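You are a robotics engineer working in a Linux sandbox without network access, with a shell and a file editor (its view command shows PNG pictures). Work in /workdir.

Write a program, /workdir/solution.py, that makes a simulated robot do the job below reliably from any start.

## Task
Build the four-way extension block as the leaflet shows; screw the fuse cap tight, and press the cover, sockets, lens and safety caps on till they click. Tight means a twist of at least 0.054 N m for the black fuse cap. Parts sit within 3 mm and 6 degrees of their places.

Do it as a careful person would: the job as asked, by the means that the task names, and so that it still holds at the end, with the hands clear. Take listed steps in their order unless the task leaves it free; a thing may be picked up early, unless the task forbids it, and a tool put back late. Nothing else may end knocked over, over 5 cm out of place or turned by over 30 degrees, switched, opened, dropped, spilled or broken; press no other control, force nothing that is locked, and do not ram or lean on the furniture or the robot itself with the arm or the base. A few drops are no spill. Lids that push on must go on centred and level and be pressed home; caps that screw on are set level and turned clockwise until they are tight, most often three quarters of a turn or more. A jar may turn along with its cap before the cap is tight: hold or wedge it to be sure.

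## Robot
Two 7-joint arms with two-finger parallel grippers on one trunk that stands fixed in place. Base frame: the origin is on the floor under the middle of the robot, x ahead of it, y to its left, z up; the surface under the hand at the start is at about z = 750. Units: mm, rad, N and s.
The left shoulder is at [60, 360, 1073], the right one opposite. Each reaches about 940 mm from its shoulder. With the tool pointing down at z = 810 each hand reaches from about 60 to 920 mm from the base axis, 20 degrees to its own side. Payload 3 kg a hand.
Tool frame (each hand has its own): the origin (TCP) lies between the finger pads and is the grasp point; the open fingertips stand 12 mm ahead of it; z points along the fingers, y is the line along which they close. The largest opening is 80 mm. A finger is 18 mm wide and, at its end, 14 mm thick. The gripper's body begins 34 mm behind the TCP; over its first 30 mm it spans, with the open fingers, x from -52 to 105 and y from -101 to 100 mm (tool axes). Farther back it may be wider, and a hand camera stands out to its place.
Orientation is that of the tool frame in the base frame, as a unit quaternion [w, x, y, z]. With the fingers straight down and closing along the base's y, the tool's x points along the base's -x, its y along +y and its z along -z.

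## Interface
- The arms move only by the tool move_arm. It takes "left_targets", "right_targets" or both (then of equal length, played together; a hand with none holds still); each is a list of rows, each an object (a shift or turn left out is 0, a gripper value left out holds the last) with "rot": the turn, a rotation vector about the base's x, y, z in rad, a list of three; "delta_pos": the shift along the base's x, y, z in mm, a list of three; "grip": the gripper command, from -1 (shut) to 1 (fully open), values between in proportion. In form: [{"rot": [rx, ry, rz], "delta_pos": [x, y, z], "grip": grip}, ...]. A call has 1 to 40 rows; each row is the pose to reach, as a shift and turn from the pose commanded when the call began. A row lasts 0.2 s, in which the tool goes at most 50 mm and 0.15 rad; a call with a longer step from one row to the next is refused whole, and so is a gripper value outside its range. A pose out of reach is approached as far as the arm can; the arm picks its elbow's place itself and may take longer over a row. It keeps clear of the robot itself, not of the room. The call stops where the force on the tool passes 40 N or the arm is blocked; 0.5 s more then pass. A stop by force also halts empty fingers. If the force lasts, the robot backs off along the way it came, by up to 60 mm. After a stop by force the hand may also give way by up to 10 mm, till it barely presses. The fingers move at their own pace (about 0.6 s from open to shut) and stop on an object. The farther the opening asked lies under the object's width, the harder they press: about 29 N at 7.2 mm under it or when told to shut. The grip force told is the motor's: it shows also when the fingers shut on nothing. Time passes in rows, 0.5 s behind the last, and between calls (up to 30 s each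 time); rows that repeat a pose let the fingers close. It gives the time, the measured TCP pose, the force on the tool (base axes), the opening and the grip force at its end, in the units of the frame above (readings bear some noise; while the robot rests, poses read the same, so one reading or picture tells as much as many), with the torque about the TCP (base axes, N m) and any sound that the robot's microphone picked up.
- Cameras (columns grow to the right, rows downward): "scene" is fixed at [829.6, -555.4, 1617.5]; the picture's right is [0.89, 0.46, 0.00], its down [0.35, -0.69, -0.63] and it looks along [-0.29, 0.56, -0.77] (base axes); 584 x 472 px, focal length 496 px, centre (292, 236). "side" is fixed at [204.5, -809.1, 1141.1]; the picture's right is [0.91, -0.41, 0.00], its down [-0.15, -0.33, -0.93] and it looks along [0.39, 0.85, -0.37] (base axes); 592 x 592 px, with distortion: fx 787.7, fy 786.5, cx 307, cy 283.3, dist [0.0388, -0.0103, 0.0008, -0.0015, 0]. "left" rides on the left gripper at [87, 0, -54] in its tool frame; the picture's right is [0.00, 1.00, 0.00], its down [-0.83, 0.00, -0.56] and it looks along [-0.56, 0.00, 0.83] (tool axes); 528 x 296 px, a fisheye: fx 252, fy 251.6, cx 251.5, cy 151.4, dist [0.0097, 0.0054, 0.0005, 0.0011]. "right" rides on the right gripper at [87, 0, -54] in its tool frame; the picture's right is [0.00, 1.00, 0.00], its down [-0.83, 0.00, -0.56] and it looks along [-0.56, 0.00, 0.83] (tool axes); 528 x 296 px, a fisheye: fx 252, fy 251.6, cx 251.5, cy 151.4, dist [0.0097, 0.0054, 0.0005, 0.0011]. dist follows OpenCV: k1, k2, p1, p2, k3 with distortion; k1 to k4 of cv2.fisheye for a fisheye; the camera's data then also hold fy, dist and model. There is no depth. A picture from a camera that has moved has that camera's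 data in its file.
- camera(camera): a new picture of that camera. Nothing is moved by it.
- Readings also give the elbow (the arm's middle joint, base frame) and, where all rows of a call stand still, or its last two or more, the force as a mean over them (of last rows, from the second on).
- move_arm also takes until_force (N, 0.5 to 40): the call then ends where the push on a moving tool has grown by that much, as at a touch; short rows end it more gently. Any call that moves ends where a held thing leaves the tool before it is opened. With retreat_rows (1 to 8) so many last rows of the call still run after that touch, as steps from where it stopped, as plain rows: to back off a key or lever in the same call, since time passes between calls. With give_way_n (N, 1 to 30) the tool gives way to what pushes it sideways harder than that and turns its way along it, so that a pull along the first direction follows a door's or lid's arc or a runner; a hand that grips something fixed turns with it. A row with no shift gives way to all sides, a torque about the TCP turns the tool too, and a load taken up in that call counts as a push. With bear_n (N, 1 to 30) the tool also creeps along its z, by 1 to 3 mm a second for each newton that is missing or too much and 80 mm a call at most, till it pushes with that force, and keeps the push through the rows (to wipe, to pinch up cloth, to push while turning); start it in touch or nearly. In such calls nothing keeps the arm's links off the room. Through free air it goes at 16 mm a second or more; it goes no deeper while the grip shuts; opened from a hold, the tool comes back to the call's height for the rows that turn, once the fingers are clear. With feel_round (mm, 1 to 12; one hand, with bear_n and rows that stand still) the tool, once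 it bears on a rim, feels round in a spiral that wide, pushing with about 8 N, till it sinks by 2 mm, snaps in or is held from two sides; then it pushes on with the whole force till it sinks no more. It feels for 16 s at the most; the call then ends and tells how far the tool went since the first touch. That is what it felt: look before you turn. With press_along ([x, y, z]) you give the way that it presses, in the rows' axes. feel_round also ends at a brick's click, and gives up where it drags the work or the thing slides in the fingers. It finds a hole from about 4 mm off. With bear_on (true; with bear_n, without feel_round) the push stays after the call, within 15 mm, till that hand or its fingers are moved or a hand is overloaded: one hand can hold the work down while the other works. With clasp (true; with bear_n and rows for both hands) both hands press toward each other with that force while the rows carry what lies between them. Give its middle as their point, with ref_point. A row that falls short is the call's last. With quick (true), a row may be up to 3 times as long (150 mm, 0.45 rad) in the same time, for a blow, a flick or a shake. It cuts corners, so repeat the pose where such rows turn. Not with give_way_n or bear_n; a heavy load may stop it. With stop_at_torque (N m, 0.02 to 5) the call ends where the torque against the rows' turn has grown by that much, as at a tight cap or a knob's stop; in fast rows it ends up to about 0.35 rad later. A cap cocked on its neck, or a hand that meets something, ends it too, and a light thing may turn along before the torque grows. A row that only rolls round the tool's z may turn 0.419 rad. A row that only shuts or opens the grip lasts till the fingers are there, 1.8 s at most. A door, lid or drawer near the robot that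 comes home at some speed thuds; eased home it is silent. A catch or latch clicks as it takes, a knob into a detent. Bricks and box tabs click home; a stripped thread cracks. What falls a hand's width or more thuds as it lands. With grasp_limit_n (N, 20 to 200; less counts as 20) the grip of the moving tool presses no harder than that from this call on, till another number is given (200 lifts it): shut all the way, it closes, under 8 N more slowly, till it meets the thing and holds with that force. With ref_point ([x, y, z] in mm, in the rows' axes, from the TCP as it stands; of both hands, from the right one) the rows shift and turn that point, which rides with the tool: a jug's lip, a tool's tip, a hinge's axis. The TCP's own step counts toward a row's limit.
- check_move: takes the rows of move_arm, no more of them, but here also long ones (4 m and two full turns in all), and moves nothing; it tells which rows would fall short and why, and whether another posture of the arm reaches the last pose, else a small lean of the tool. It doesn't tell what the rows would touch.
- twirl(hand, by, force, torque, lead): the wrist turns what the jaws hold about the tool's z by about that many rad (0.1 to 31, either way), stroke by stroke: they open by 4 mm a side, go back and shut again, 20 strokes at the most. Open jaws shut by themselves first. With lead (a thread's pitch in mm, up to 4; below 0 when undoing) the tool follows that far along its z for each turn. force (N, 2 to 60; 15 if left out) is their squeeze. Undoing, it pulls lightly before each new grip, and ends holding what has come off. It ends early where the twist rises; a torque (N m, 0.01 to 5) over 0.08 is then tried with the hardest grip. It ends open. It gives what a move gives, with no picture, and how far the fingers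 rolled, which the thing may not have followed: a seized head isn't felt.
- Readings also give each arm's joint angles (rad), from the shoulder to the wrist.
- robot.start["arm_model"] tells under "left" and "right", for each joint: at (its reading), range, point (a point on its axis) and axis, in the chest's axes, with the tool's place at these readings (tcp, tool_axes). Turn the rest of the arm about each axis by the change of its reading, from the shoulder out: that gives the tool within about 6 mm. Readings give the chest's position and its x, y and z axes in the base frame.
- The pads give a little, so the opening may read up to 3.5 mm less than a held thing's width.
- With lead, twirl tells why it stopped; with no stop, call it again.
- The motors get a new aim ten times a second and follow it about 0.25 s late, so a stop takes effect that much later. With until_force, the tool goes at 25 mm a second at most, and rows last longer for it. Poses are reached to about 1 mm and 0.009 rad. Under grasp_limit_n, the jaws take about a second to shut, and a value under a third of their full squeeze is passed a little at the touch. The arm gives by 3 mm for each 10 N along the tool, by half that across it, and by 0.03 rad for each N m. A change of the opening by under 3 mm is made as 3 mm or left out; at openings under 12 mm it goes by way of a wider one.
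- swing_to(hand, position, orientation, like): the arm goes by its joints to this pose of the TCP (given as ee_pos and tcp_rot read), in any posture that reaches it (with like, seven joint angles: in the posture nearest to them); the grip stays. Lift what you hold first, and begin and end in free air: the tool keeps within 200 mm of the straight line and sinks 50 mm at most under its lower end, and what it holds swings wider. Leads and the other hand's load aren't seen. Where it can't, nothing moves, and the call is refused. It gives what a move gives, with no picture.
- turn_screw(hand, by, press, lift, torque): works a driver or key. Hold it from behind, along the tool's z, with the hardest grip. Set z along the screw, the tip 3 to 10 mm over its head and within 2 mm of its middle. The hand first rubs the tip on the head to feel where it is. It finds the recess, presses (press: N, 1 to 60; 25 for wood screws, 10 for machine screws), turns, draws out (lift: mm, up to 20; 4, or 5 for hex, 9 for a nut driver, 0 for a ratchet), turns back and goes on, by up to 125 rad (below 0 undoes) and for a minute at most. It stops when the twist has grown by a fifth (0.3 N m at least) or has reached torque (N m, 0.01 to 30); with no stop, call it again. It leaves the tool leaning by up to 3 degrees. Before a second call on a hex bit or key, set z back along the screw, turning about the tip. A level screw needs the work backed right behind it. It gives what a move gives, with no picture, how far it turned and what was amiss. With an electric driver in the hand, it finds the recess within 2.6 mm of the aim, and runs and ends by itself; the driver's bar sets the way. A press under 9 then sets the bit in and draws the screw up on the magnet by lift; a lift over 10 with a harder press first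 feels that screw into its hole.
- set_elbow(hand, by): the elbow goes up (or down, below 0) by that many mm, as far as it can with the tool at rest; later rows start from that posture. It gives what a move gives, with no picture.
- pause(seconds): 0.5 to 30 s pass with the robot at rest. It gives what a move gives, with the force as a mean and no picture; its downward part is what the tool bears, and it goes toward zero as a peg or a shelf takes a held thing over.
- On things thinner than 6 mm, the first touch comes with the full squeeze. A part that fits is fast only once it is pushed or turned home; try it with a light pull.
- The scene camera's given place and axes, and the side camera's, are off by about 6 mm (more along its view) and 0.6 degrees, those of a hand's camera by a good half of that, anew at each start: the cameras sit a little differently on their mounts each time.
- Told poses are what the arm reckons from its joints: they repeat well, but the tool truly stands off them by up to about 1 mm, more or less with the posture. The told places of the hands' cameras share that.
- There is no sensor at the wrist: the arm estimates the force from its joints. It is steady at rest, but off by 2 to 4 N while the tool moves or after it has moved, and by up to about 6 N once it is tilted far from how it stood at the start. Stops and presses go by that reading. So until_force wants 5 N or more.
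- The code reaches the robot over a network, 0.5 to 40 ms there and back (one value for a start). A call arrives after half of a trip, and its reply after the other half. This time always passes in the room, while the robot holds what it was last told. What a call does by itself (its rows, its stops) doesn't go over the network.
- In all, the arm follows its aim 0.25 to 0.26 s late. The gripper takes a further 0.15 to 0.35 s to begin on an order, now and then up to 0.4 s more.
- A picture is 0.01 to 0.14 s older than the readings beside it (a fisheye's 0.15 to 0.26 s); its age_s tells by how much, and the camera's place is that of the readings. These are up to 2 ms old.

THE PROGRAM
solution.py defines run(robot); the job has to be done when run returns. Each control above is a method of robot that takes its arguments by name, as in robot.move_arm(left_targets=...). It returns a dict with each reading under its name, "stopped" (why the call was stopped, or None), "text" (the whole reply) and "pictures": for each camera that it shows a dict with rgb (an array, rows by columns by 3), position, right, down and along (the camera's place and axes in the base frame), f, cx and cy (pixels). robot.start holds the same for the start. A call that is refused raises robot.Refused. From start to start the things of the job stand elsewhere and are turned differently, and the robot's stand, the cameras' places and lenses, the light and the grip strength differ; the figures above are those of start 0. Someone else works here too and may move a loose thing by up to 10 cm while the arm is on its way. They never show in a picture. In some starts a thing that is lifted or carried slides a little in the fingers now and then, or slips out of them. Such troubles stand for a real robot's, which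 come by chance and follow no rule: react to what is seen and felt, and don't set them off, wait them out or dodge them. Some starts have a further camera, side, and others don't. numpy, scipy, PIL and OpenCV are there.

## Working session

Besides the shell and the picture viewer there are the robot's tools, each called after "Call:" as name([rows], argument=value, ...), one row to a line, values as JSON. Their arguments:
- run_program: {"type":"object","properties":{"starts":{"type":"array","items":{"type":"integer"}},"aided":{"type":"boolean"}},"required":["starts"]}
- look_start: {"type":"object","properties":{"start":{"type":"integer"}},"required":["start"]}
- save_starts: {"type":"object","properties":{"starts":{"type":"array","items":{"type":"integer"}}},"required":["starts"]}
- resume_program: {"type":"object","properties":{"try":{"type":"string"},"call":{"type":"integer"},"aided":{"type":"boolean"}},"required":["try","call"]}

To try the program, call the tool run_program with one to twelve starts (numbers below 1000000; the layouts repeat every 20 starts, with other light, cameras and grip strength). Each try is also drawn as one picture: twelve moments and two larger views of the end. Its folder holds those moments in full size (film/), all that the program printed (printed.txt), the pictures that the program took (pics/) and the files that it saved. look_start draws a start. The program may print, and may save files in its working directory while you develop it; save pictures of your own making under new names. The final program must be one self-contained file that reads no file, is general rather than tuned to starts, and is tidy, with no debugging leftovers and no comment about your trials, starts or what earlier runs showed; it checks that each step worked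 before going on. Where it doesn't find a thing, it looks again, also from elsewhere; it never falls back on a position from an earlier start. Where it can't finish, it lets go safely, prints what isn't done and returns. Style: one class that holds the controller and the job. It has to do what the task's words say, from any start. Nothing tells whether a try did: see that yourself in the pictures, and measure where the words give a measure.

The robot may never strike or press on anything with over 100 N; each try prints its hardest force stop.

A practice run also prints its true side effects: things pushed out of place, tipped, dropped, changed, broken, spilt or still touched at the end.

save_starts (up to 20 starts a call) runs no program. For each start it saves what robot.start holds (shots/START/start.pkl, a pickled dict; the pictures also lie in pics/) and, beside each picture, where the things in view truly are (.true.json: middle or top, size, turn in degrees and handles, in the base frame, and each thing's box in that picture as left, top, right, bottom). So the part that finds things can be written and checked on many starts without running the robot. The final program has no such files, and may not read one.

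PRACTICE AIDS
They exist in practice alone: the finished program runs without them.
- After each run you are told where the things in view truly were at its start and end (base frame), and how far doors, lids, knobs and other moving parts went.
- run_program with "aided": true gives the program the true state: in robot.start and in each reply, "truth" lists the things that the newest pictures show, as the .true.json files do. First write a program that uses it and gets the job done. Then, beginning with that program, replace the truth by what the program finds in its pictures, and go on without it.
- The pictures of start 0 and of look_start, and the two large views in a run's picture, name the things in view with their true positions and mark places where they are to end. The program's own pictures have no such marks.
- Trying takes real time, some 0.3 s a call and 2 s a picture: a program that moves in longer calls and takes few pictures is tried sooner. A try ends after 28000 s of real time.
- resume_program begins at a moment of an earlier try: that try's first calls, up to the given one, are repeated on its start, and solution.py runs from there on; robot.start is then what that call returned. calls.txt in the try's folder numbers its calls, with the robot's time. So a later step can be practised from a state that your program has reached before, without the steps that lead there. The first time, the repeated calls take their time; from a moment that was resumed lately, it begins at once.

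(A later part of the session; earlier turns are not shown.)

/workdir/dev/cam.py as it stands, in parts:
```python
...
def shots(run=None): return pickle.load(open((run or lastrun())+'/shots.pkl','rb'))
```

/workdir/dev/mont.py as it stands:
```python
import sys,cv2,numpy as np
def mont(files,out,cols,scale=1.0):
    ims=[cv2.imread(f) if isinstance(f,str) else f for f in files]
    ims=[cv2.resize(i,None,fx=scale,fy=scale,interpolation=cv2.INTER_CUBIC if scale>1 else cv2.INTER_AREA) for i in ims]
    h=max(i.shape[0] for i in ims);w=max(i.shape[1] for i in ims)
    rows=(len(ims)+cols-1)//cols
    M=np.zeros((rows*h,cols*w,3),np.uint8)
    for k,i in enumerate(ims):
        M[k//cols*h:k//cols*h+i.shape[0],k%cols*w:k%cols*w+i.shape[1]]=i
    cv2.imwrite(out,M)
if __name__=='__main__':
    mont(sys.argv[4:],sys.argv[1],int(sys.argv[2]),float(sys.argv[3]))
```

```bash
mkdir -p /workdir/src; cd /workdir/src; cat > a_geom.py <<'E'
"""Builds the four-way extension block in the order of its leaflet.

Every part is a small set of convex solids.  The hand cameras find a part by its colour and
measure its pose by fitting the solids' edges to the picture: on the table, in the fingers and
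once more in its place.  Poses are 4 x 4 matrices; units are mm, rad, N and s.
"""
import itertools
from types import SimpleNamespace as Record

import cv2
import numpy as np
from scipy.spatial import ConvexHull
from scipy.spatial.transform import Rotation

DEG = np.pi / 180
HANDS = ("left", "right")


# ---------------------------------------------------------------------------------- poses

def shift(x=0.0, y=0.0, z=0.0):
    pose = np.eye(4)
    pose[:3, 3] = x, y, z
    return pose


def spin(x=0.0, y=0.0, z=0.0):
    pose = np.eye(4)
    pose[:3, :3] = cv2.Rodrigues(np.array([x, y, z], float))[0]
    return pose


def inverse(pose):
    return np.linalg.inv(pose)


def carry(pose, points):
    return np.asarray(points, float) @ pose[:3, :3].T + pose[:3, 3]


def nudge(pose, step):
    """The pose shifted by step[:3] and turned by step[3:] about its origin, in the outer axes."""
    moved = spin(*step[3:]) @ pose
    moved[:3, 3] = pose[:3, 3] + step[:3]
    return moved


def step_between(start, end):
    """The step for which nudge(start, step) is end."""
    turn = Rotation.from_matrix(end[:3, :3] @ start[:3, :3].T).as_rotvec()
    return np.r_[end[:3, 3] - start[:3, 3], turn]


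def length(vectors):
    return np.linalg.norm(vectors, axis=-1)


def unit(vectors):
    return vectors / np.maximum(length(vectors), 1e-9)[..., None]


def dot(first, second):
    return (first * second).sum(-1)


# --------------------------------------------------------------------------------- shapes

def solid(colour, size, levels, at=(0, 0), radius=0.0):
    """A convex solid over a rounded rectangle; a level is a height or a (height, inset) pair."""
    count = 1 if radius == 0 else 7 if radius > 4.5 else 4
    corners = []
    for level in levels:
        z, inset = level if isinstance(level, tuple) else (level, 0.0)
        bend = max(radius - inset, 0.0)
        for quarter, signs in enumerate(((1, 1), (-1, 1), (-1, -1), (1, -1))):
            middle = np.add(at, np.multiply(signs, np.divide(size, 2) - inset - bend))
            for angle in (quarter + np.linspace(0, 1, count)) * np.pi / 2:
                corners.append([*(middle + bend * np.array([np.cos(angle), np.sin(angle)])), z])
    return Record(colour=colour, hull=ConvexHull(np.array(corners)))


def disc(colour, diameter, levels, at=(0, 0)):
    return solid(colour, (diameter, diameter), levels, at, diameter / 2)


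def inlay(z):
    """The levels of a marking or hole in a face at height z."""
    return z - 1.0, z + 0.02


def shape(*solids, pitch=2.0):
    """Solids with sample points on their edges and faces."""
    edges, faces, planes = [], [], []
    for item in solids:
        hull, colour = item.hull, COLOUR_NAMES.index(item.colour)
        triangles, normals = hull.points[hull.simplices], hull.equations[:, :3]
        planes.append(np.unique(hull.equations.round(5) + 0.0, axis=0))
        for a, k in itertools.product(range(len(triangles)), range(3)):
            b = hull.neighbors[a, k]
            if b < a or normals[a] @ normals[b] > 0.9999:
                continue
            start, end = np.delete(triangles[a], k, axis=0)
            along, span = unit(end - start), length(end - start)
            inward = [np.cross(along, np.cross(triangles[f].mean(0) - start, along)) for f in (a, b)]
            count = max(1, round(span / pitch))
            edges += [np.r_[start + (end - start) * (i + 0.5) / count, along, normals[a], normals[b],
                            unit(inward[0]), unit(inward[1]), span / count / pitch, colour]
                      for i in range(count)]
        sides = triangles[:, 1:] - triangles[:, :1]
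        area = np.cumsum(length(np.cross(sides[:, 0], sides[:, 1])) / 2)
        index = np.arange(max(4, int(area[-1] / (2 * pitch) ** 2))) + 0.5
        which = np.searchsorted(area, index / len(index) * area[-1])
        mix = index[:, None] * [0.7549, 0.5698] % 1
        mix = np.where(mix.sum(1, keepdims=True) > 1, 1 - mix, mix)
        points = triangles[which, 0] + (mix[:, :, None] * sides[which]).sum(1)
        faces.append(np.c_[points, normals[which], np.full(len(index), colour)])
    edges, faces = np.array(edges), np.vstack(faces)
    body = Record(points=edges[:, :3], tangents=edges[:, 3:6], normals=edges[:, 6:12].reshape(-1, 2, 3),
                  inward=edges[:, 12:18].reshape(-1, 2, 3), weights=edges[:, 18],
                  colours=edges[:, 19].astype(int), planes=np.vstack(planes),
                  starts=np.cumsum([0] + [len(p) for p in planes[:-1]]),
                  corners=np.vstack([s.hull.points[s.hull.vertices] for s in solids]))
    body.faces = faces[gap_to(body, faces[:, :3] + 0.01 * faces[:, 3:6]) > 0]
    return body


def gap_to(body, points):
    """How far points (in the body's frame) lie outside the body, at least; below 0 inside it."""
    heights = points @ body.planes[:, :3].T + body.planes[:, 3]
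    return np.maximum.reduceat(heights, body.starts, axis=1).min(1)


def hidden(body, pose, points):
    """Which points the body hides from an eye at the origin."""
    back = inverse(pose)
    near = carry(back, points - 0.35 * unit(points))
    height = near @ body.planes[:, :3].T + body.planes[:, 3] + 0.03
    rate = (back[:3, 3] - near) @ body.planes[:, :3].T
    rate[np.abs(rate) < 1e-9] = 1e-9
    crossing = -height / rate
    enter = np.maximum.reduceat(np.where(rate < 0, crossing, 0), body.starts, axis=1)
    leave = np.minimum.reduceat(np.where(rate > 0, crossing, 1), body.starts, axis=1)
    return (np.maximum(enter, 0) < np.minimum(leave, 1)).any(1)


E
cat > c_vision.py <<'E'
# --------------------------------------------------------------------------------- vision

def project(lens, points):
    """Pixels of points given in the camera's frame."""
    k = lens.get("dist", np.zeros(5))
    across, depth = points[..., :2], points[..., 2:]
    if lens.get("model") == "fisheye":
        radius = np.maximum(length(across), 1e-9)[..., None]
        angle = np.arctan2(radius, depth)
        square = angle ** 2
        flat = across / radius * angle * (1 + square * (k[0] + square * (k[1] + square * (k[2] + square * k[3]))))
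    else:
        x, y = np.moveaxis(np.clip(across / np.maximum(depth, 1e-3), -1.5, 1.5), -1, 0)
        square = x * x + y * y
        gain = 1 + square * (k[0] + square * (k[1] + square * k[4]))
        flat = np.stack([x * gain + 2 * k[2] * x * y + k[3] * (square + 2 * x * x),
                         y * gain + 2 * k[3] * x * y + k[2] * (square + 2 * y * y)], -1)
    return flat * (lens["f"], lens.get("fy", lens["f"])) + (lens["cx"], lens["cy"])


def pixels_at(image, pixels):
    """The image's values at pixels of any leading shape; 0 outside it."""
    flat = np.asarray(pixels, np.float32).reshape(-1, 2)
    padded = np.pad(flat, ((0, 1024 - len(flat) % 1024), (0, 0))).reshape(-1, 1024, 2)
    values = cv2.remap(image, padded, None, cv2.INTER_LINEAR).reshape(-1, *image.shape[2:])
    return values[:len(flat)].reshape(pixels.shape[:-1] + image.shape[2:])


def in_sight(view, points, screens):
    """Which points (camera frame) lie in the picture, with no screen (body, pose) before them."""
    pixels = project(view.lens, points)
    seen = (points[:, 2] > 0) & (pixels_at(view.valid, pixels) > 0.99)
    for body, pose in screens:
        if seen.any():
            seen[seen] = ~hidden(body, pose, points[seen])
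    return seen


def visible_edges(view, body, pose, screens=()):
    """The edge samples that the view shows of a body at a pose in the camera's frame."""
    points = carry(pose, body.points)
    normals = body.normals @ pose[:3, :3].T
    facing = -dot(normals, unit(points)[:, None])
    outline = (facing[:, 0] > 0) != (facing[:, 1] > 0)
    crease = (facing > 0.12).all(1) & (dot(normals[:, 0], normals[:, 1]) < 0.6)
    index = np.flatnonzero(outline | crease)
    index = index[in_sight(view, points[index], [(body, pose), *screens])]
    points, outline = points[index], outline[index]
    face = np.where(outline, facing[index].argmax(1), (normals[index] @ view.eye[2, :3]).argmax(1))
    pixels = project(view.lens, points)
    along = project(view.lens, points + 0.1 * body.tangents[index] @ pose[:3, :3].T) - pixels
    inward = np.where(outline[:, None], -unit(body.normals[index].sum(1)), 0) * 0.2 + body.inward[index, face]
    inward = project(view.lens, points + 0.1 * inward @ pose[:3, :3].T) - pixels
    across = unit(along[:, ::-1] * (1, -1))
    across *= np.where(dot(across, inward) > 0, -1, 1)[:, None]
    weights = body.weights[index] * np.minimum(length(along) / 0.15, 1) * np.where(outline, 1, 0.5)
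    return Record(index=index, points=body.points[index], pixels=pixels, across=across, weights=weights,
                  outline=outline, colours=body.colours[index])


def edge_strength(edges, outward, level):
    """How well colour steps (outward, on a mean level) suit their edges: white is the brighter
    side of its edges, and black the darker side of its outline."""
    sign = np.where(edges.colours == COLOUR_NAMES.index("white"), -1.0, 0.0)
    sign[np.isin(edges.colours, [COLOUR_NAMES.index(name) for name in DARK]) & edges.outline] = 1.0
    size = length(outward) / (level + 25)
    return np.where(sign[:, None] * outward.sum(-1) >= 0, size, 0)


def match_edges(view, edges, reach):
    """For each edge sample, the offset across it of the best step in the picture, and its strength."""
    offsets = np.arange(-reach - 1.5, reach + 1.6, 0.5)
    sideways = edges.across[:, ::-1] * (1, -1)
    spots = edges.pixels[:, None] + offsets[:, None] * edges.across[:, None]
    profile = np.mean([pixels_at(view.image, spots + s * sideways[:, None]) for s in (-1.2, 0, 1.2)], 0)
    outward = profile[:, 4:] - profile[:, :-4] + profile[:, 3:-1] - profile[:, 1:-3]
    strength = edge_strength(edges, outward, profile.mean((1, 2))[:, None])
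    before, middle, after = strength[:, :-2], strength[:, 1:-1], strength[:, 2:]
    peaks = np.where((middle >= before) & (middle > after), middle, 0)
    best = (np.sqrt(peaks) * np.exp(-0.7 * (offsets[3:-3] / reach) ** 2)).argmax(1)
    pick = np.arange(len(best)), best
    bend = np.minimum(before[pick] - 2 * middle[pick] + after[pick], -1e-6)
    fine = np.clip(0.25 * (before[pick] - after[pick]) / bend, -0.25, 0.25)
    return offsets[3:-3][best] + fine, peaks[pick]


def fit_edges(sights, place, spread, reaches=(4, 3, 2, 2)):
    """Finds the unknowns, expected within spread of 0, that lay bodies' edges on the pictures.

    sights lists (view, body, screens); place(unknowns) gives each body's pose in its camera."""
    spread = np.asarray(spread, float)
    scaled = np.zeros(len(spread))
    for reach in reaches:
        poses = place(scaled * spread)
        trials = [place((scaled + 1e-3 * axis) * spread) for axis in np.eye(len(spread))]
        slopes, misses, weights, trusts = [], [], [], []
        for n, (view, body, screens) in enumerate(sights):
            edges = visible_edges(view, body, poses[n], screens)
            offsets, strength = match_edges(view, edges, reach)
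            moved = project(view.lens, np.array([carry(trial[n], edges.points) for trial in trials]))
            slopes.append(dot(moved - edges.pixels, edges.across).T / 1e-3)
            misses.append(offsets)
            weights.append(edges.weights)
            trusts.append(np.clip((strength - 0.08) / 0.25, 0, 1))
        slopes, misses, weights, trusts = map(np.concatenate, (slopes, misses, weights, trusts))
        change = np.zeros(len(spread))
        for width in np.geomspace(reach / 2, 0.5, 5):
            rest = misses - slopes @ change
            weighted = slopes.T * (weights * trusts / (1 + (rest / width) ** 2) ** 2 / 0.6 ** 2)
            normal = weighted @ slopes + np.eye(len(spread))
            change = np.linalg.solve(normal, weighted @ misses - scaled)
        scaled += change
    close = np.exp(-0.5 * ((misses - slopes @ change) / 0.8) ** 2)
    return Record(unknowns=scaled * spread, doubt=np.sqrt(np.diag(np.linalg.inv(normal))) * spread,
                  support=weights.sum(), quality=(weights * trusts * close).sum() / max(weights.sum(), 1.0))


E
cat > b_kit.py <<'E'
# ------------------------------------------------------------------------------------ kit

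COLOURS = {"white": (200, 200, 200), "grey": (105, 110, 118), "black": (35, 35, 36), "hole": (15, 15, 15),
           "red": (160, 30, 25), "orange": (210, 110, 25), "yellow": (200, 170, 40), "wood": (150, 100, 60),
           "brass": (140, 105, 30), "brown": (90, 52, 35), "green": (40, 120, 50), "blue": (40, 80, 170),
           "steel": (120, 120, 115), "sand": (150, 135, 105), "mat": (75, 105, 92), "window": (40, 55, 48)}
COLOUR_NAMES = list(COLOURS)
DARK = ("black", "hole", "window")
E
cd ../dev; cat > lib.py <<'E'
import sys,pickle,glob,time
src=''.join(open(f).read() for f in sorted(glob.glob('/workdir/src/[a-c]_*.py')))
exec(src)
from mont import mont
MOUNT=np.eye(4);_a=unit(np.array([-87,0,128.]));MOUNT[:3,:3]=np.c_[[0,1,0],np.cross(_a,[0,1,0]),_a];MOUNT[:3,3]=[87,0,-54]
def mkview(p,hand=None,opening=80):
    told=np.eye(4);told[:3,:3]=Rotation.from_matrix(np.c_[p['right'],p['down'],p['along']]).as_matrix();told[:3,3]=p['position']
    img=cv2.GaussianBlur(p['rgb'].astype(np.float32),(0,0),0.6)
    h,w=img.shape[:2];valid=np.zeros((h,w),np.float32);valid[4:-4,4:-4]=1
    if p.get('model')=='fisheye':
        yy,xx=np.mgrid[:h,:w];valid[np.hypot(xx-p['cx'],yy-p['cy'])>1.08*p['f']]=0
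    return Record(lens=p,told=told,eye=told.copy(),tool=told@inverse(MOUNT),image=img,valid=valid,hand=hand,opening=opening)
FINGER=shape(solid('black',(20,16),(-9,13),(0,7)),solid('white',(23,24),(-45,-7),(0,16)),pitch=5)
def fingers(v):
    t=inverse(v.eye)@v.tool
    return [(FINGER,t@spin(z=a)@shift(y=v.opening/2)) for a in (0,np.pi)]
def draw(v,items,scale=3,crop=None,gain=1.0):
    im=cv2.resize(np.clip(v.lens['rgb'][...,::-1]*gain,0,255).astype(np.uint8),None,fx=scale,fy=scale,interpolation=cv2.INTER_CUBIC)
    c=None
    for body,T in items:
        e=visible_edges(v,body,inverse(v.eye)@T,fingers(v) if v.hand else [])
        for p,o in zip(e.pixels,e.outline):
            q=np.round((p+.5)*scale-.5).astype(int);cv2.circle(im,tuple(map(int,q)),1,(0,0,255) if o else (255,255,0),-1)
        if c is None: c=project(v.lens,carry(inverse(v.eye)@T,body.corners.mean(0)))
    if crop: im=cv2.getRectSubPix(im,(int(crop[0]*scale),int(crop[1]*scale)),tuple(map(float,np.round(c*scale))))
    return im[::-1,::-1].copy()
def load(run): return pickle.load(open(glob.glob(f'/workdir/runs/{run}*/shots.pkl')[0],'rb'))
E
cat > geo.py <<'E'
from lib import *
np.set_printoptions(precision=2,suppress=True,linewidth=200)
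G0=dict(wall=2.5,H=16,r=7,sw_y=120,sw_ox=31.4,sw_oy=25.4,sw_ix=27.4,sw_iy=21.4,sw_h=13,in_y=142,in_ox=33.4,in_ix=29.4,in_h=13,tube_y=64,tube_d=14,tube_i=7.6,tube_h=33,stop1=44.5,stop2=-150.5,stop_h=11,rib1=36,rib2=-142,rib_h=11,rib_x=7.5,rib_w=6.5,notch=29.4,
 cH=15,win_y=22,win_x=43,win_w=37,csw_y=120,csw_x=27,csw_w=21,lens_y=92,lens_d=7.6,f_y=64,f_d=15.4)
def base(g):
    g=Record(**g);w=g.wall
    S=[solid('white',(58,330),(0,3),radius=g.r)]
    for s in(1,-1):
        S+=[solid('white',(w,316),(0,g.H),(s*(29-w/2),0)),solid('white',(22-g.notch/2,w),(0,g.H),(s*(11+g.notch/4),165-w/2))]
        S+=[solid('white',(g.rib_w,4),(2,g.rib_h),(s*g.rib_x,y)) for y in (g.rib1,g.rib2)]
    S+=[solid('white',(44,w),(0,g.H),(0,w/2-165))]
    S+=[solid('white',(g.sw_ox,g.sw_oy),(2,g.sw_h),(0,g.sw_y)),solid('window',(g.sw_ix,g.sw_iy),inlay(g.sw_h),(0,g.sw_y))]
    S+=[solid('white',(g.in_ox,2),(2,g.in_h),(0,g.in_y-1))]+[solid('white',((g.in_ox-g.in_ix)/2,21),(2,g.in_h),(s*(g.in_ox+g.in_ix)/4,152)) for s in(1,-1)]
    S+=[disc('black',g.tube_d,(2,g.tube_h),(0,g.tube_y)),disc('hole',g.tube_i,inlay(g.tube_h),(0,g.tube_y))]
    S+=[solid('white',(44,3),(2,g.stop_h),(0,y)) for y in(g.stop1,g.stop2)]
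    return shape(*S,pitch=3)
def cover(g):
    g=Record(**g)
    return shape(solid('white',(58,330),(0,g.cH),radius=g.r),*[solid('window',(g.win_x,g.win_w),inlay(g.cH),(0,g.win_y-50*k)) for k in range(4)],solid('window',(g.csw_x,g.csw_w),inlay(g.cH),(0,g.csw_y)),disc('window',g.lens_d,inlay(g.cH),(0,g.lens_y)),disc('window',g.f_d,inlay(g.cH),(0,g.f_y)),pitch=3)
def calib(V,B,bs,cs,reaches=(8,6,4,3,2,2)):
    def place(u):
        Tb=nudge(shift(*B),u[6:12]);Tc=nudge(Tb@shift(110),np.r_[u[12:14],0,0,0,u[14]])
        E=[inverse(v.tool@nudge(MOUNT,u[:6])) for v in V]
        return [e@Tb for e in E]+[e@Tc for e in E]
    sights=[(v,bs,fingers(v)) for v in V]+[(v,cs,fingers(v)) for v in V]
    f=fit_edges(sights,place,[3,3,3,.01,.01,.01,3,3,.3,.002,.002,.01,1,1,.01],reaches)
    for v in V: v.eye=v.tool@nudge(MOUNT,f.unknowns[:6])
    return f,sights,place
if __name__=='__main__':
    bs,cs=base(G0),cover(G0)
    for r in sorted(glob.glob('/workdir/runs/006*')):
        S=pickle.load(open(r+'/shots.pkl','rb'));B=S[-1]['B']
        for h in HANDS:
            V=[mkview(s['pic'],h) for s in S if s['tag'].startswith(h)]
            t=time.time();f,_,_=calib(V,B,bs,cs);u=f.unknowns
            print(r[-2:],h[0],u[:3],u[3:6]/DEG,'|',u[6:9],u[9:12]/DEG,u[12:14],round(f.quality,2),f.doubt[:3],round(time.time()-t,1))
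    mont([draw(v,[(bs,nudge(shift(*B),u[6:12])),(cs,nudge(shift(*B),u[6:12])@shift(110))],1.8) for v in V[2:]],'../tmp/m.png',2)
E
python3 geo.py
```

```text
20 l [-2.82  0.12 12.99] [-0.04 -0.14  0.28] | [-0.28 -0.49  0.1 ] [ 0.03  0.19 -0.12] [0.16 0.07] 0.62 [0.06 0.07 0.31] 0.9
20 r [ 0.46 -1.62  1.15] [-0.12 -0.03  0.11] | [-1.65  1.71  0.01] [-0.05  0.26 -0.01] [ 0.24 -1.02] 0.7 [0.07 0.06 0.31] 1.0
23 l [2.5  1.95 1.15] [ 0.02  0.24 -0.73] | [ 0.76 -0.83  0.02] [-0.17  0.17  0.14] [ 0.2 -0.5] 0.7 [0.06 0.06 0.31] 1.0
23 r [-1.88 -2.08  3.41] [ 0.16 -0.37 -0.03] | [0.83 1.21 0.04] [-0.1   0.    0.02] [-0.05 -0.13] 0.66 [0.07 0.07 0.31] 0.9
24 l [ 0.77 -0.42 -3.85] [ 0.12  0.21 -0.27] | [-1.02 -0.8  -0.04] [0.11 0.26 0.16] [0.11 0.09] 0.66 [0.07 0.07 0.31] 0.9
24 r [-0.07 -0.32  0.07] [-0.1  -0.14  0.15] | [ 1.4  -1.3   0.01] [-0.02  0.04 -0.29] [ 0.21 -0.44] 0.7 [0.06 0.06 0.3 ] 0.9
25 l [ 0.4  -1.81 -6.4 ] [-0.3   0.59 -0.92] | [ 0.19  0.79 -0.06] [ 0.01 -0.12  0.9 ] [ 5.26 -0.06] 0.35 [0.13 0.09 0.31] 0.9
25 r [1.09 0.77 0.41] [-0.05 -0.03 -0.29] | [0.39 1.41 0.01] [-0.    0.27 -0.14] [ 0.   -0.35] 0.64 [0.07 0.07 0.31] 0.9
28 l [0.51 1.52 0.96] [ 0.06  0.13 -0.06] | [0.91 0.17 0.04] [-0.    0.43  0.26] [ 0.2  -0.39] 0.68 [0.06 0.06 0.31] 0.9
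28 r [-3.27  2.58  3.35] [-0.08 -0.13  0.08] | [-0.69 -0.    0.04] [-0.15  0.34 -0.11] [ 0.18 -0.2 ] 0.58 [0.08 0.07 0.31] 0.9
31 l [-3.1  -2.22 -0.28] [-0.29 -0.02 -0.12] | [ 0.49 -0.26 -0.01] [0.03 0.28 0.39] [-0.03  0.08] 0.66 [0.07 0.06 0.31] 1.0
31 r [0.4  2.68 3.12] [ 0.02 -0.01 -0.12] | [-0.16  1.44  0.04] [ 0.05  0.17 -0.03] [ 0.07 -0.35] 0.69 [0.06 0.06 0.31] 0.8
```

```bash
cd /workdir/dev; cat > t1.py <<'E'
from geo import *
bs,cs=base(G0),cover(G0)
ims=[]
for r,h in (('006_start20','left'),('006_start25','left'),('006_start24','right'),('006_start23','left')):
    S=load(r);B=S[-1]['B']
    V=[mkview(s['pic'],h) for s in S if s['tag'].startswith(h)]
    f,_,_=calib(V,B,bs,cs);u=f.unknowns
    ims.append(draw(V[5],[(bs,nudge(shift(*B),u[6:12])),(cs,nudge(shift(*B),u[6:12])@shift(110))],1.7))
mont(ims,'../tmp/m.png',2)
for s in range(20):
    d=pickle.load(open(f'../shots/{s}/start.pkl','rb'))
    o=[]
    for h in HANDS:
        v=mkview(d['pictures'][h]);q=d[h+'_tcp_rot'];T=shift(*d[h+'_ee_pos']);T[:3,:3]=Rotation.from_quat(np.roll(q,-1)).as_matrix()
        o+=[np.abs(step_between(T,v.tool)*[1,1,1,100,100,100]).max().round(2),v.lens['cx'],v.lens['cy']]
    print(*o,end=' | ')
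E
python3 t1.py
```

```text
1.07 251.5 151.4 0.38 251.5 151.4 | 1.07 251.5 151.4 0.87 251.5 151.4 | 1.21 251.5 151.4 0.7 251.5 151.4 | 1.15 251.5 151.4 0.6 251.5 151.4 | 1.16 251.5 151.4 0.86 251.5 151.4 | 0.78 251.5 151.4 0.75 251.5 151.4 | 0.98 251.5 151.4 1.08 251.5 151.4 | 0.88 251.5 151.4 0.37 251.5 151.4 | 1.16 251.5 151.4 0.91 251.5 151.4 | 1.1 251.5 151.4 0.6 251.5 151.4 | 1.05 251.5 151.4 1.08 251.5 151.4 | 0.91 251.5 151.4 0.74 251.5 151.4 | 0.94 251.5 151.4 0.83 251.5 151.4 | 1.11 251.5 151.4 1.41 251.5 151.4 | 1.04 251.5 151.4 1.25 251.5 151.4 | 1.22 251.5 151.4 1.03 251.5 151.4 | 1.09 251.5 151.4 1.29 251.5 151.4 | 1.27 251.5 151.4 1.48 251.5 151.4 | 1.06 251.5 151.4 0.99 251.5 151.4 | 0.9 251.5 151.4 0.64 251.5 151.4 | 
```

View /workdir/tmp/m.png

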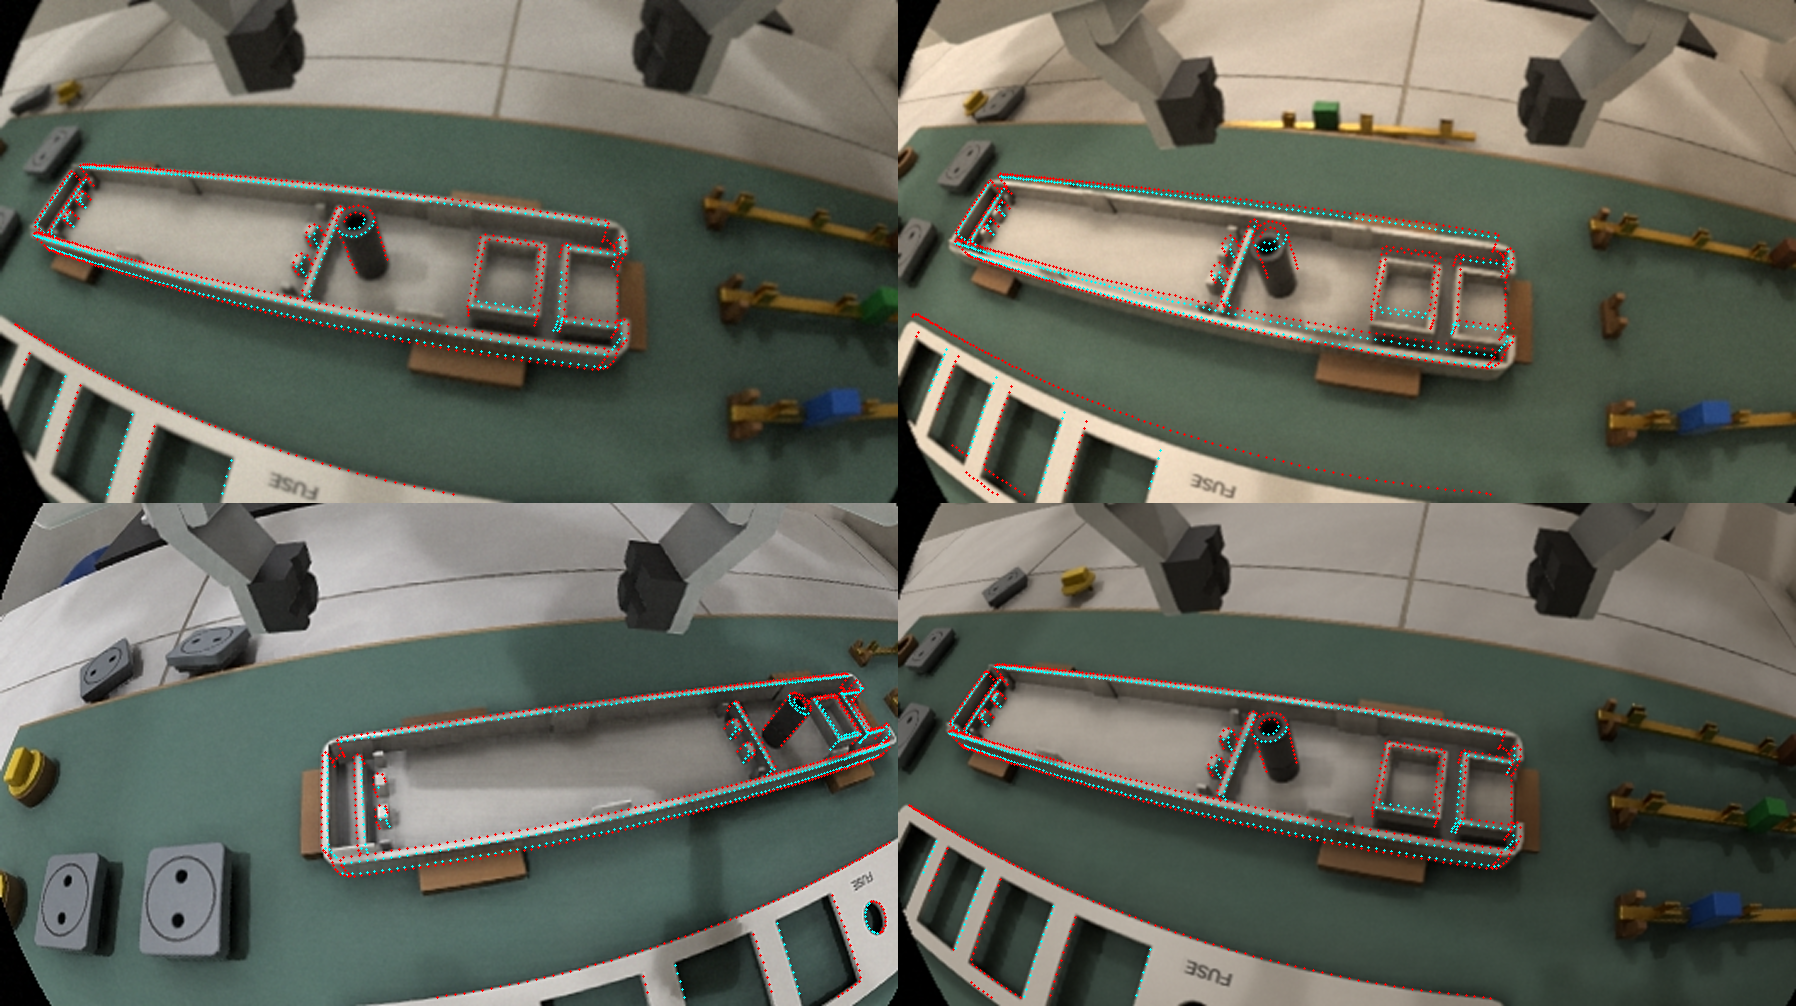

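```bash
cd /workdir/dev; cat > t1.py <<'E'
from geo import *
import re
for r in ('006_start20','006_start25','006_start28'):
    S=load(r)[:-1]
    P=[eval(re.search(r'pos (\[.*?\])',l).group(1)) for l in open(f'../runs/{r}/printed.txt') if ' pos ' in l]
    k=-1;j=0;out={'left':[],'right':[]}
    for l in open(f'../runs/{r}/calls.txt'):
        if 'move_arm' in l:k+=1
        else:
            v=mkview(S[j]['pic']);out[S[j]['cam']].append(v.tool[:3,:3].T@(v.told[:3,3]-P[k]));j+=1
    for h in out: print(r,h,np.mean(out[h],0),np.std(out[h],0))
print(np.array(out['right'][:7]))
E
python3 t1.py
cat > geofit.py <<'E'
from geo import *
def geofit(g,names,builders,sights,reach=2,prior=1.0):
    # sights: (view, builder idx, Tcam, screens)
    B=[b(g) for b in builders];D={}
    for n in names:
        D[n]=[]
        for b,b0 in zip(builders,B):
            b1=b({**g,n:g[n]+0.02})
            from scipy.spatial import cKDTree
            key=lambda q:np.c_[q.points,3*q.normals.sum(1),q.colours]
            d,i=cKDTree(key(b1)).query(key(b0));dp=(b1.points[i]-b0.points)/0.02
            dp-=b0.tangents*dot(dp,b0.tangents)[:,None];dp[length(dp)>3]=0;D[n].append(dp)
    J=[];R=[];W=[]
    for v,k,T,sc in sights:
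        e=visible_edges(v,B[k],T,sc)
        if not len(e.index):continue
        o,s=match_edges(v,e,reach)
        sg=np.sign(pixels_at(v.image,e.pixels-1.5*e.across).sum(1)-pixels_at(v.image,e.pixels+1.5*e.across).sum(1))
        J.append(np.array([dot(project(v.lens,carry(T,e.points+.01*D[n][k][e.index]))-e.pixels,e.across)/.01 for n in names]+[sg]).T);R.append(o);W.append(e.weights*np.clip((s-.08)/.25,0,1))
    J,R,W=map(np.concatenate,(J,R,W));d=np.zeros(len(names)+1)
    for w in (1.5,1,.7,.5,.5):
        ww=W/(1+((R-J@d)/w)**2)**2;d=np.linalg.solve(J.T*ww@J+np.eye(len(d))*prior,J.T*ww@R)
    return {**g,**{n:round(float(g[n]+x),2) for n,x in zip(names,d)}},d[-1]
if __name__=='__main__':
    sets=[]
    for r in ('006_start20','006_start23','006_start24','006_start28','006_start31'):
        S=load(r)
        for h in HANDS: sets.append(([mkview(s['pic'],h) for s in S if s['tag'].startswith(h) or ('cover' in s['tag'] and s['cam']==h)],S[-1]['B']))
    S=load('004')
    sets.append(([mkview(s['pic'],'right') for s in S if s['cam']=='right' and s['tag'].startswith(('base','cover'))],[580,50,762]))
    g=dict(G0)
    for it in range(4):
        bs,cs=base(g),cover(g);allS=[];q=[]
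        for V,B in sets:
            f,si,pl=calib(V,B,bs,cs);q.append(f.quality)
            allS+=[(v,int(b is cs),T,sc) for (v,b,sc),T in zip(si,pl(f.unknowns)) if v.tool[2,3]<930]
        g,bias=geofit(g,list(g),[base,cover],allS,3 if it<2 else 2)
        print(np.array(q),bias)
    print(g);pickle.dump(g,open('g.pkl','wb'))
E
time python3 geofit.py
```

```text
006_start20 left [ 86.31   0.   -52.9 ] [0.17 0.25 0.2 ]
006_start20 right [ 87.22   0.33 -53.47] [0.52 0.32 0.19]
006_start25 left [ 86.68  -0.4  -52.96] [0.22 0.24 0.15]
006_start25 right [ 86.23   0.84 -53.44] [0.47 0.67 0.12]
006_start28 left [ 86.34   0.   -52.88] [0.26 0.19 0.14]
006_start28 right [ 87.25   0.41 -53.44] [0.56 0.47 0.24]
[[ 87.42   0.37 -53.41]
 [ 87.31   0.45 -53.38]
 [ 87.23  -0.55 -53.49]
 [ 87.49   0.52 -53.66]
 [ 86.18   0.85 -53.37]
 [ 85.69  -0.53 -53.81]
 [ 87.53   0.23 -53.29]]
[0.62 0.7  0.69 0.66 0.64 0.7  0.7  0.58 0.67 0.69 0.69] 0.16261455455373008
[0.64 0.7  0.71 0.67 0.66 0.71 0.72 0.59 0.69 0.7  0.7 ] 0.16189559491532113
[0.64 0.7  0.71 0.67 0.66 0.71 0.72 0.59 0.69 0.71 0.7 ] 0.1603977885509342
[0.64 0.7  0.71 0.67 0.66 0.71 0.72 0.59 0.69 0.71 0.7 ] 0.15905548801320415
{'wall': 2.55, 'H': 15.59, 'r': 7.57, 'sw_y': 120.17, 'sw_ox': 32.11, 'sw_oy': 26.13, 'sw_ix': 28.5, 'sw_iy': 22.5, 'sw_h': 11.74, 'in_y': 142.43, 'in_ox': 33.85, 'in_ix': 29.38, 'in_h': 11.48, 'tube_y': 64.22, 'tube_d': 14.36, 'tube_i': 8.69, 'tube_h': 32.49, 'stop1': 44.11, 'stop2': -150.2, 'stop_h': 10.5, 'rib1': 35.27, 'rib2': -141.22, 'rib_h': 11.51, 'rib_x': 7.5, 'rib_w': 5.42, 'notch': 29.28, 'cH': 14.65, 'win_y': 21.85, 'win_x': 42.96, 'win_w': 36.85, 'csw_y': 119.69, 'csw_x': 27.24, 'csw_w': 21.05, 'lens_y': 91.8, 'lens_d': 7.58, 'f_y': 63.73, 'f_d': 15.72}
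real	1m11.527s
user	2m14.972s
sys	0m1.531s
```

```bash
cd /workdir/dev; cat >> lib.py <<'E'
import re
MOUNT[:3,3]=[86.5,0,-53.5]
def loadv(run):
    d=glob.glob(f'/workdir/runs/{run}*')[0];S=load(run)
    L=[(eval(re.search(r' pos (\[.*?\])',l).group(1)),float(re.search(r' op (\S+)',l).group(1))) for l in open(d+'/printed.txt') if ' pos ' in l]
    k=-1;j=0;V={}
    for l in open(d+'/calls.txt'):
        if 'camera' not in l:k+=1
        else:
            v=mkview(S[j]['pic'],S[j]['cam'],L[k][1]);v.tool[:3,3]=L[k][0];v.eye=v.tool@MOUNT;v.tag=S[j]['tag'];v.truth=S[j]['read'].get('truth');V[v.tag]=v;j+=1
    return V,S[-1]
E
cat > t1.py <<'E'
from geofit import *
g=pickle.load(open('g.pkl','rb'));g.update(H=16,sw_h=12,in_h=12,tube_h=33,stop_h=11,rib_h=12,cH=15,sw_y=120,tube_y=64,win_y=22,csw_y=120,lens_y=92,f_y=64)
bs,cs=base(g),cover(g);M={};ims=[]
for r in ['004','005']+[f'006_start{n}' for n in (20,23,24,25,28,31)]:
    A,tr=loadv(r);B=tr.get('B',[580,50 if r=='004' else 0,762])
    for h in HANDS:
        if r=='004': V=[v for t,v in A.items() if v.hand==h and t.startswith(('base','cover','fuse','green','blue','switch'))]
        elif r=='005': V=[v for t,v in A.items() if v.hand==h and (t.startswith(('inlet','switch','brown','green','blue')) or h=='right')]
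        else: V=[v for t,v in A.items() if t.startswith(h)]
        if r=='005' and h=='right': continue
        best=None
        for d in (0,-8,8):
            M0=MOUNT.copy();MOUNT[:]=MOUNT@shift(z=d);f,_,_=calib(V,B,bs,cs);m=nudge(MOUNT,f.unknowns[:6]);MOUNT[:]=M0
            if best is None or f.quality>best[0].quality: best=f,m
        f,m=best;u=f.unknowns;M[r,h]=m
        print(r[-2:],h[0],(inverse(MOUNT)@m)[:3,3],u[3:6]/DEG,'|',u[6:9],u[9:12]/DEG,u[12:14],round(f.quality,2))
        if r in('006_start24','006_start31'):
            v=V[1]
            X,Y=np.meshgrid(np.arange(-22,18,.1),np.arange(34,64,.1),indexing='ij')
            for s in (1,-1):
                im=pixels_at(v.lens['rgb'].astype(np.float32),project(v.lens,carry(inverse(m),np.stack([0*X+9,s*Y,X],-1))))
                im=np.clip(255*(im[...,::-1]/255)**.6,0,255).astype(np.uint8).copy()
                for yy in (40,50,60):
                    for zz in (-20,-10,0,10): cv2.circle(im,(int((yy-34)*10),int((zz+22)*10)),2,(0,0,255),-1)
                ims.append(im)
pickle.dump(M,open('mounts.pkl','wb'));mont(ims[:6],'../tmp/m.png',6)
E
python3 t1.py
```

```text
04 l [ 1.15 -2.44  1.21] [ 0.19 -0.58  0.18] | [ 0.13  0.53 -0.87] [ 0.03  0.2  -0.1 ] [-0.05  0.16] 0.59
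04 r [-2.43  0.47  1.02] [-0.22 -0.13 -0.19] | [ 0.49 -1.84  0.57] [ 0.1  -0.19  0.01] [-0.04  0.16] 0.71
05 l [-1.2  -2.3  -7.22] [-0.09 -0.1  -0.24] | [ 0.65  0.43 -0.02] [ 0.08 -0.03  0.28] [-0.99 -0.76] 0.47
20 l [-0.03 -5.2  12.66] [-0.15 -0.15  0.23] | [-0.39  0.02  0.06] [ 0.13  0.18 -0.11] [ 0.26 -0.06] 0.65
20 r [-1.56 -1.01  0.9 ] [-0.13 -0.    0.04] | [-0.94  1.24 -0.06] [-0.02  0.22  0.08] [ 0.07 -0.71] 0.7
23 l [ 2.14 -3.25  0.3 ] [-0.    0.16 -0.61] | [ 0.36 -0.55  0.1 ] [-0.09  0.2   0.01] [ 0.18 -0.02] 0.72
23 r [-2.49 -0.69  4.3 ] [ 0.11 -0.42 -0.12] | [ 0.29 -0.27  0.04] [-0.03  0.05  0.13] [-0.2   0.06] 0.66
24 l [-0.39  0.76 -3.07] [ 0.08  0.14 -0.21] | [-0.83 -0.96 -0.1 ] [0.14 0.27 0.05] [ 0.14 -0.07] 0.68
24 r [-0.35 -0.15  0.08] [-0.09 -0.17  0.05] | [ 0.55 -0.54  0.07] [-0.06 -0.01 -0.17] [ 0.07 -0.28] 0.71
25 l [ 0.08  4.1  -2.78] [-0.23 -0.19 -0.37] | [ 0.02 -0.18 -0.06] [0.01 0.23 0.24] [0.03 0.06] 0.71
25 r [ 0.74 -1.13 -0.39] [-0.08 -0.   -0.29] | [0.02 0.13 0.08] [ 0.04  0.22 -0.15] [-0.1  -0.21] 0.65
28 l [ 1.3  -1.8   0.86] [-0.04 -0.03 -0.02] | [0.5  0.45 0.07] [0.1  0.37 0.14] [ 0.13 -0.32] 0.7
28 r [2.57 0.95 4.61] [-0.09 -0.09  0.08] | [ 0.23 -0.55  0.04] [-0.15  0.31 -0.13] [ 0.01 -0.13] 0.59
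31 l [-2.36  2.22  1.7 ] [-0.28 -0.04 -0.15] | [ 0.36  0.2  -0.  ] [0.07 0.28 0.42] [ 0.02 -0.23] 0.68
31 r [ 2.57 -2.2   2.45] [ 0.07 -0.03 -0.15] | [-0.08  0.47 -0.03] [ 0.05  0.19 -0.  ] [ 0.06 -0.38] 0.7
```

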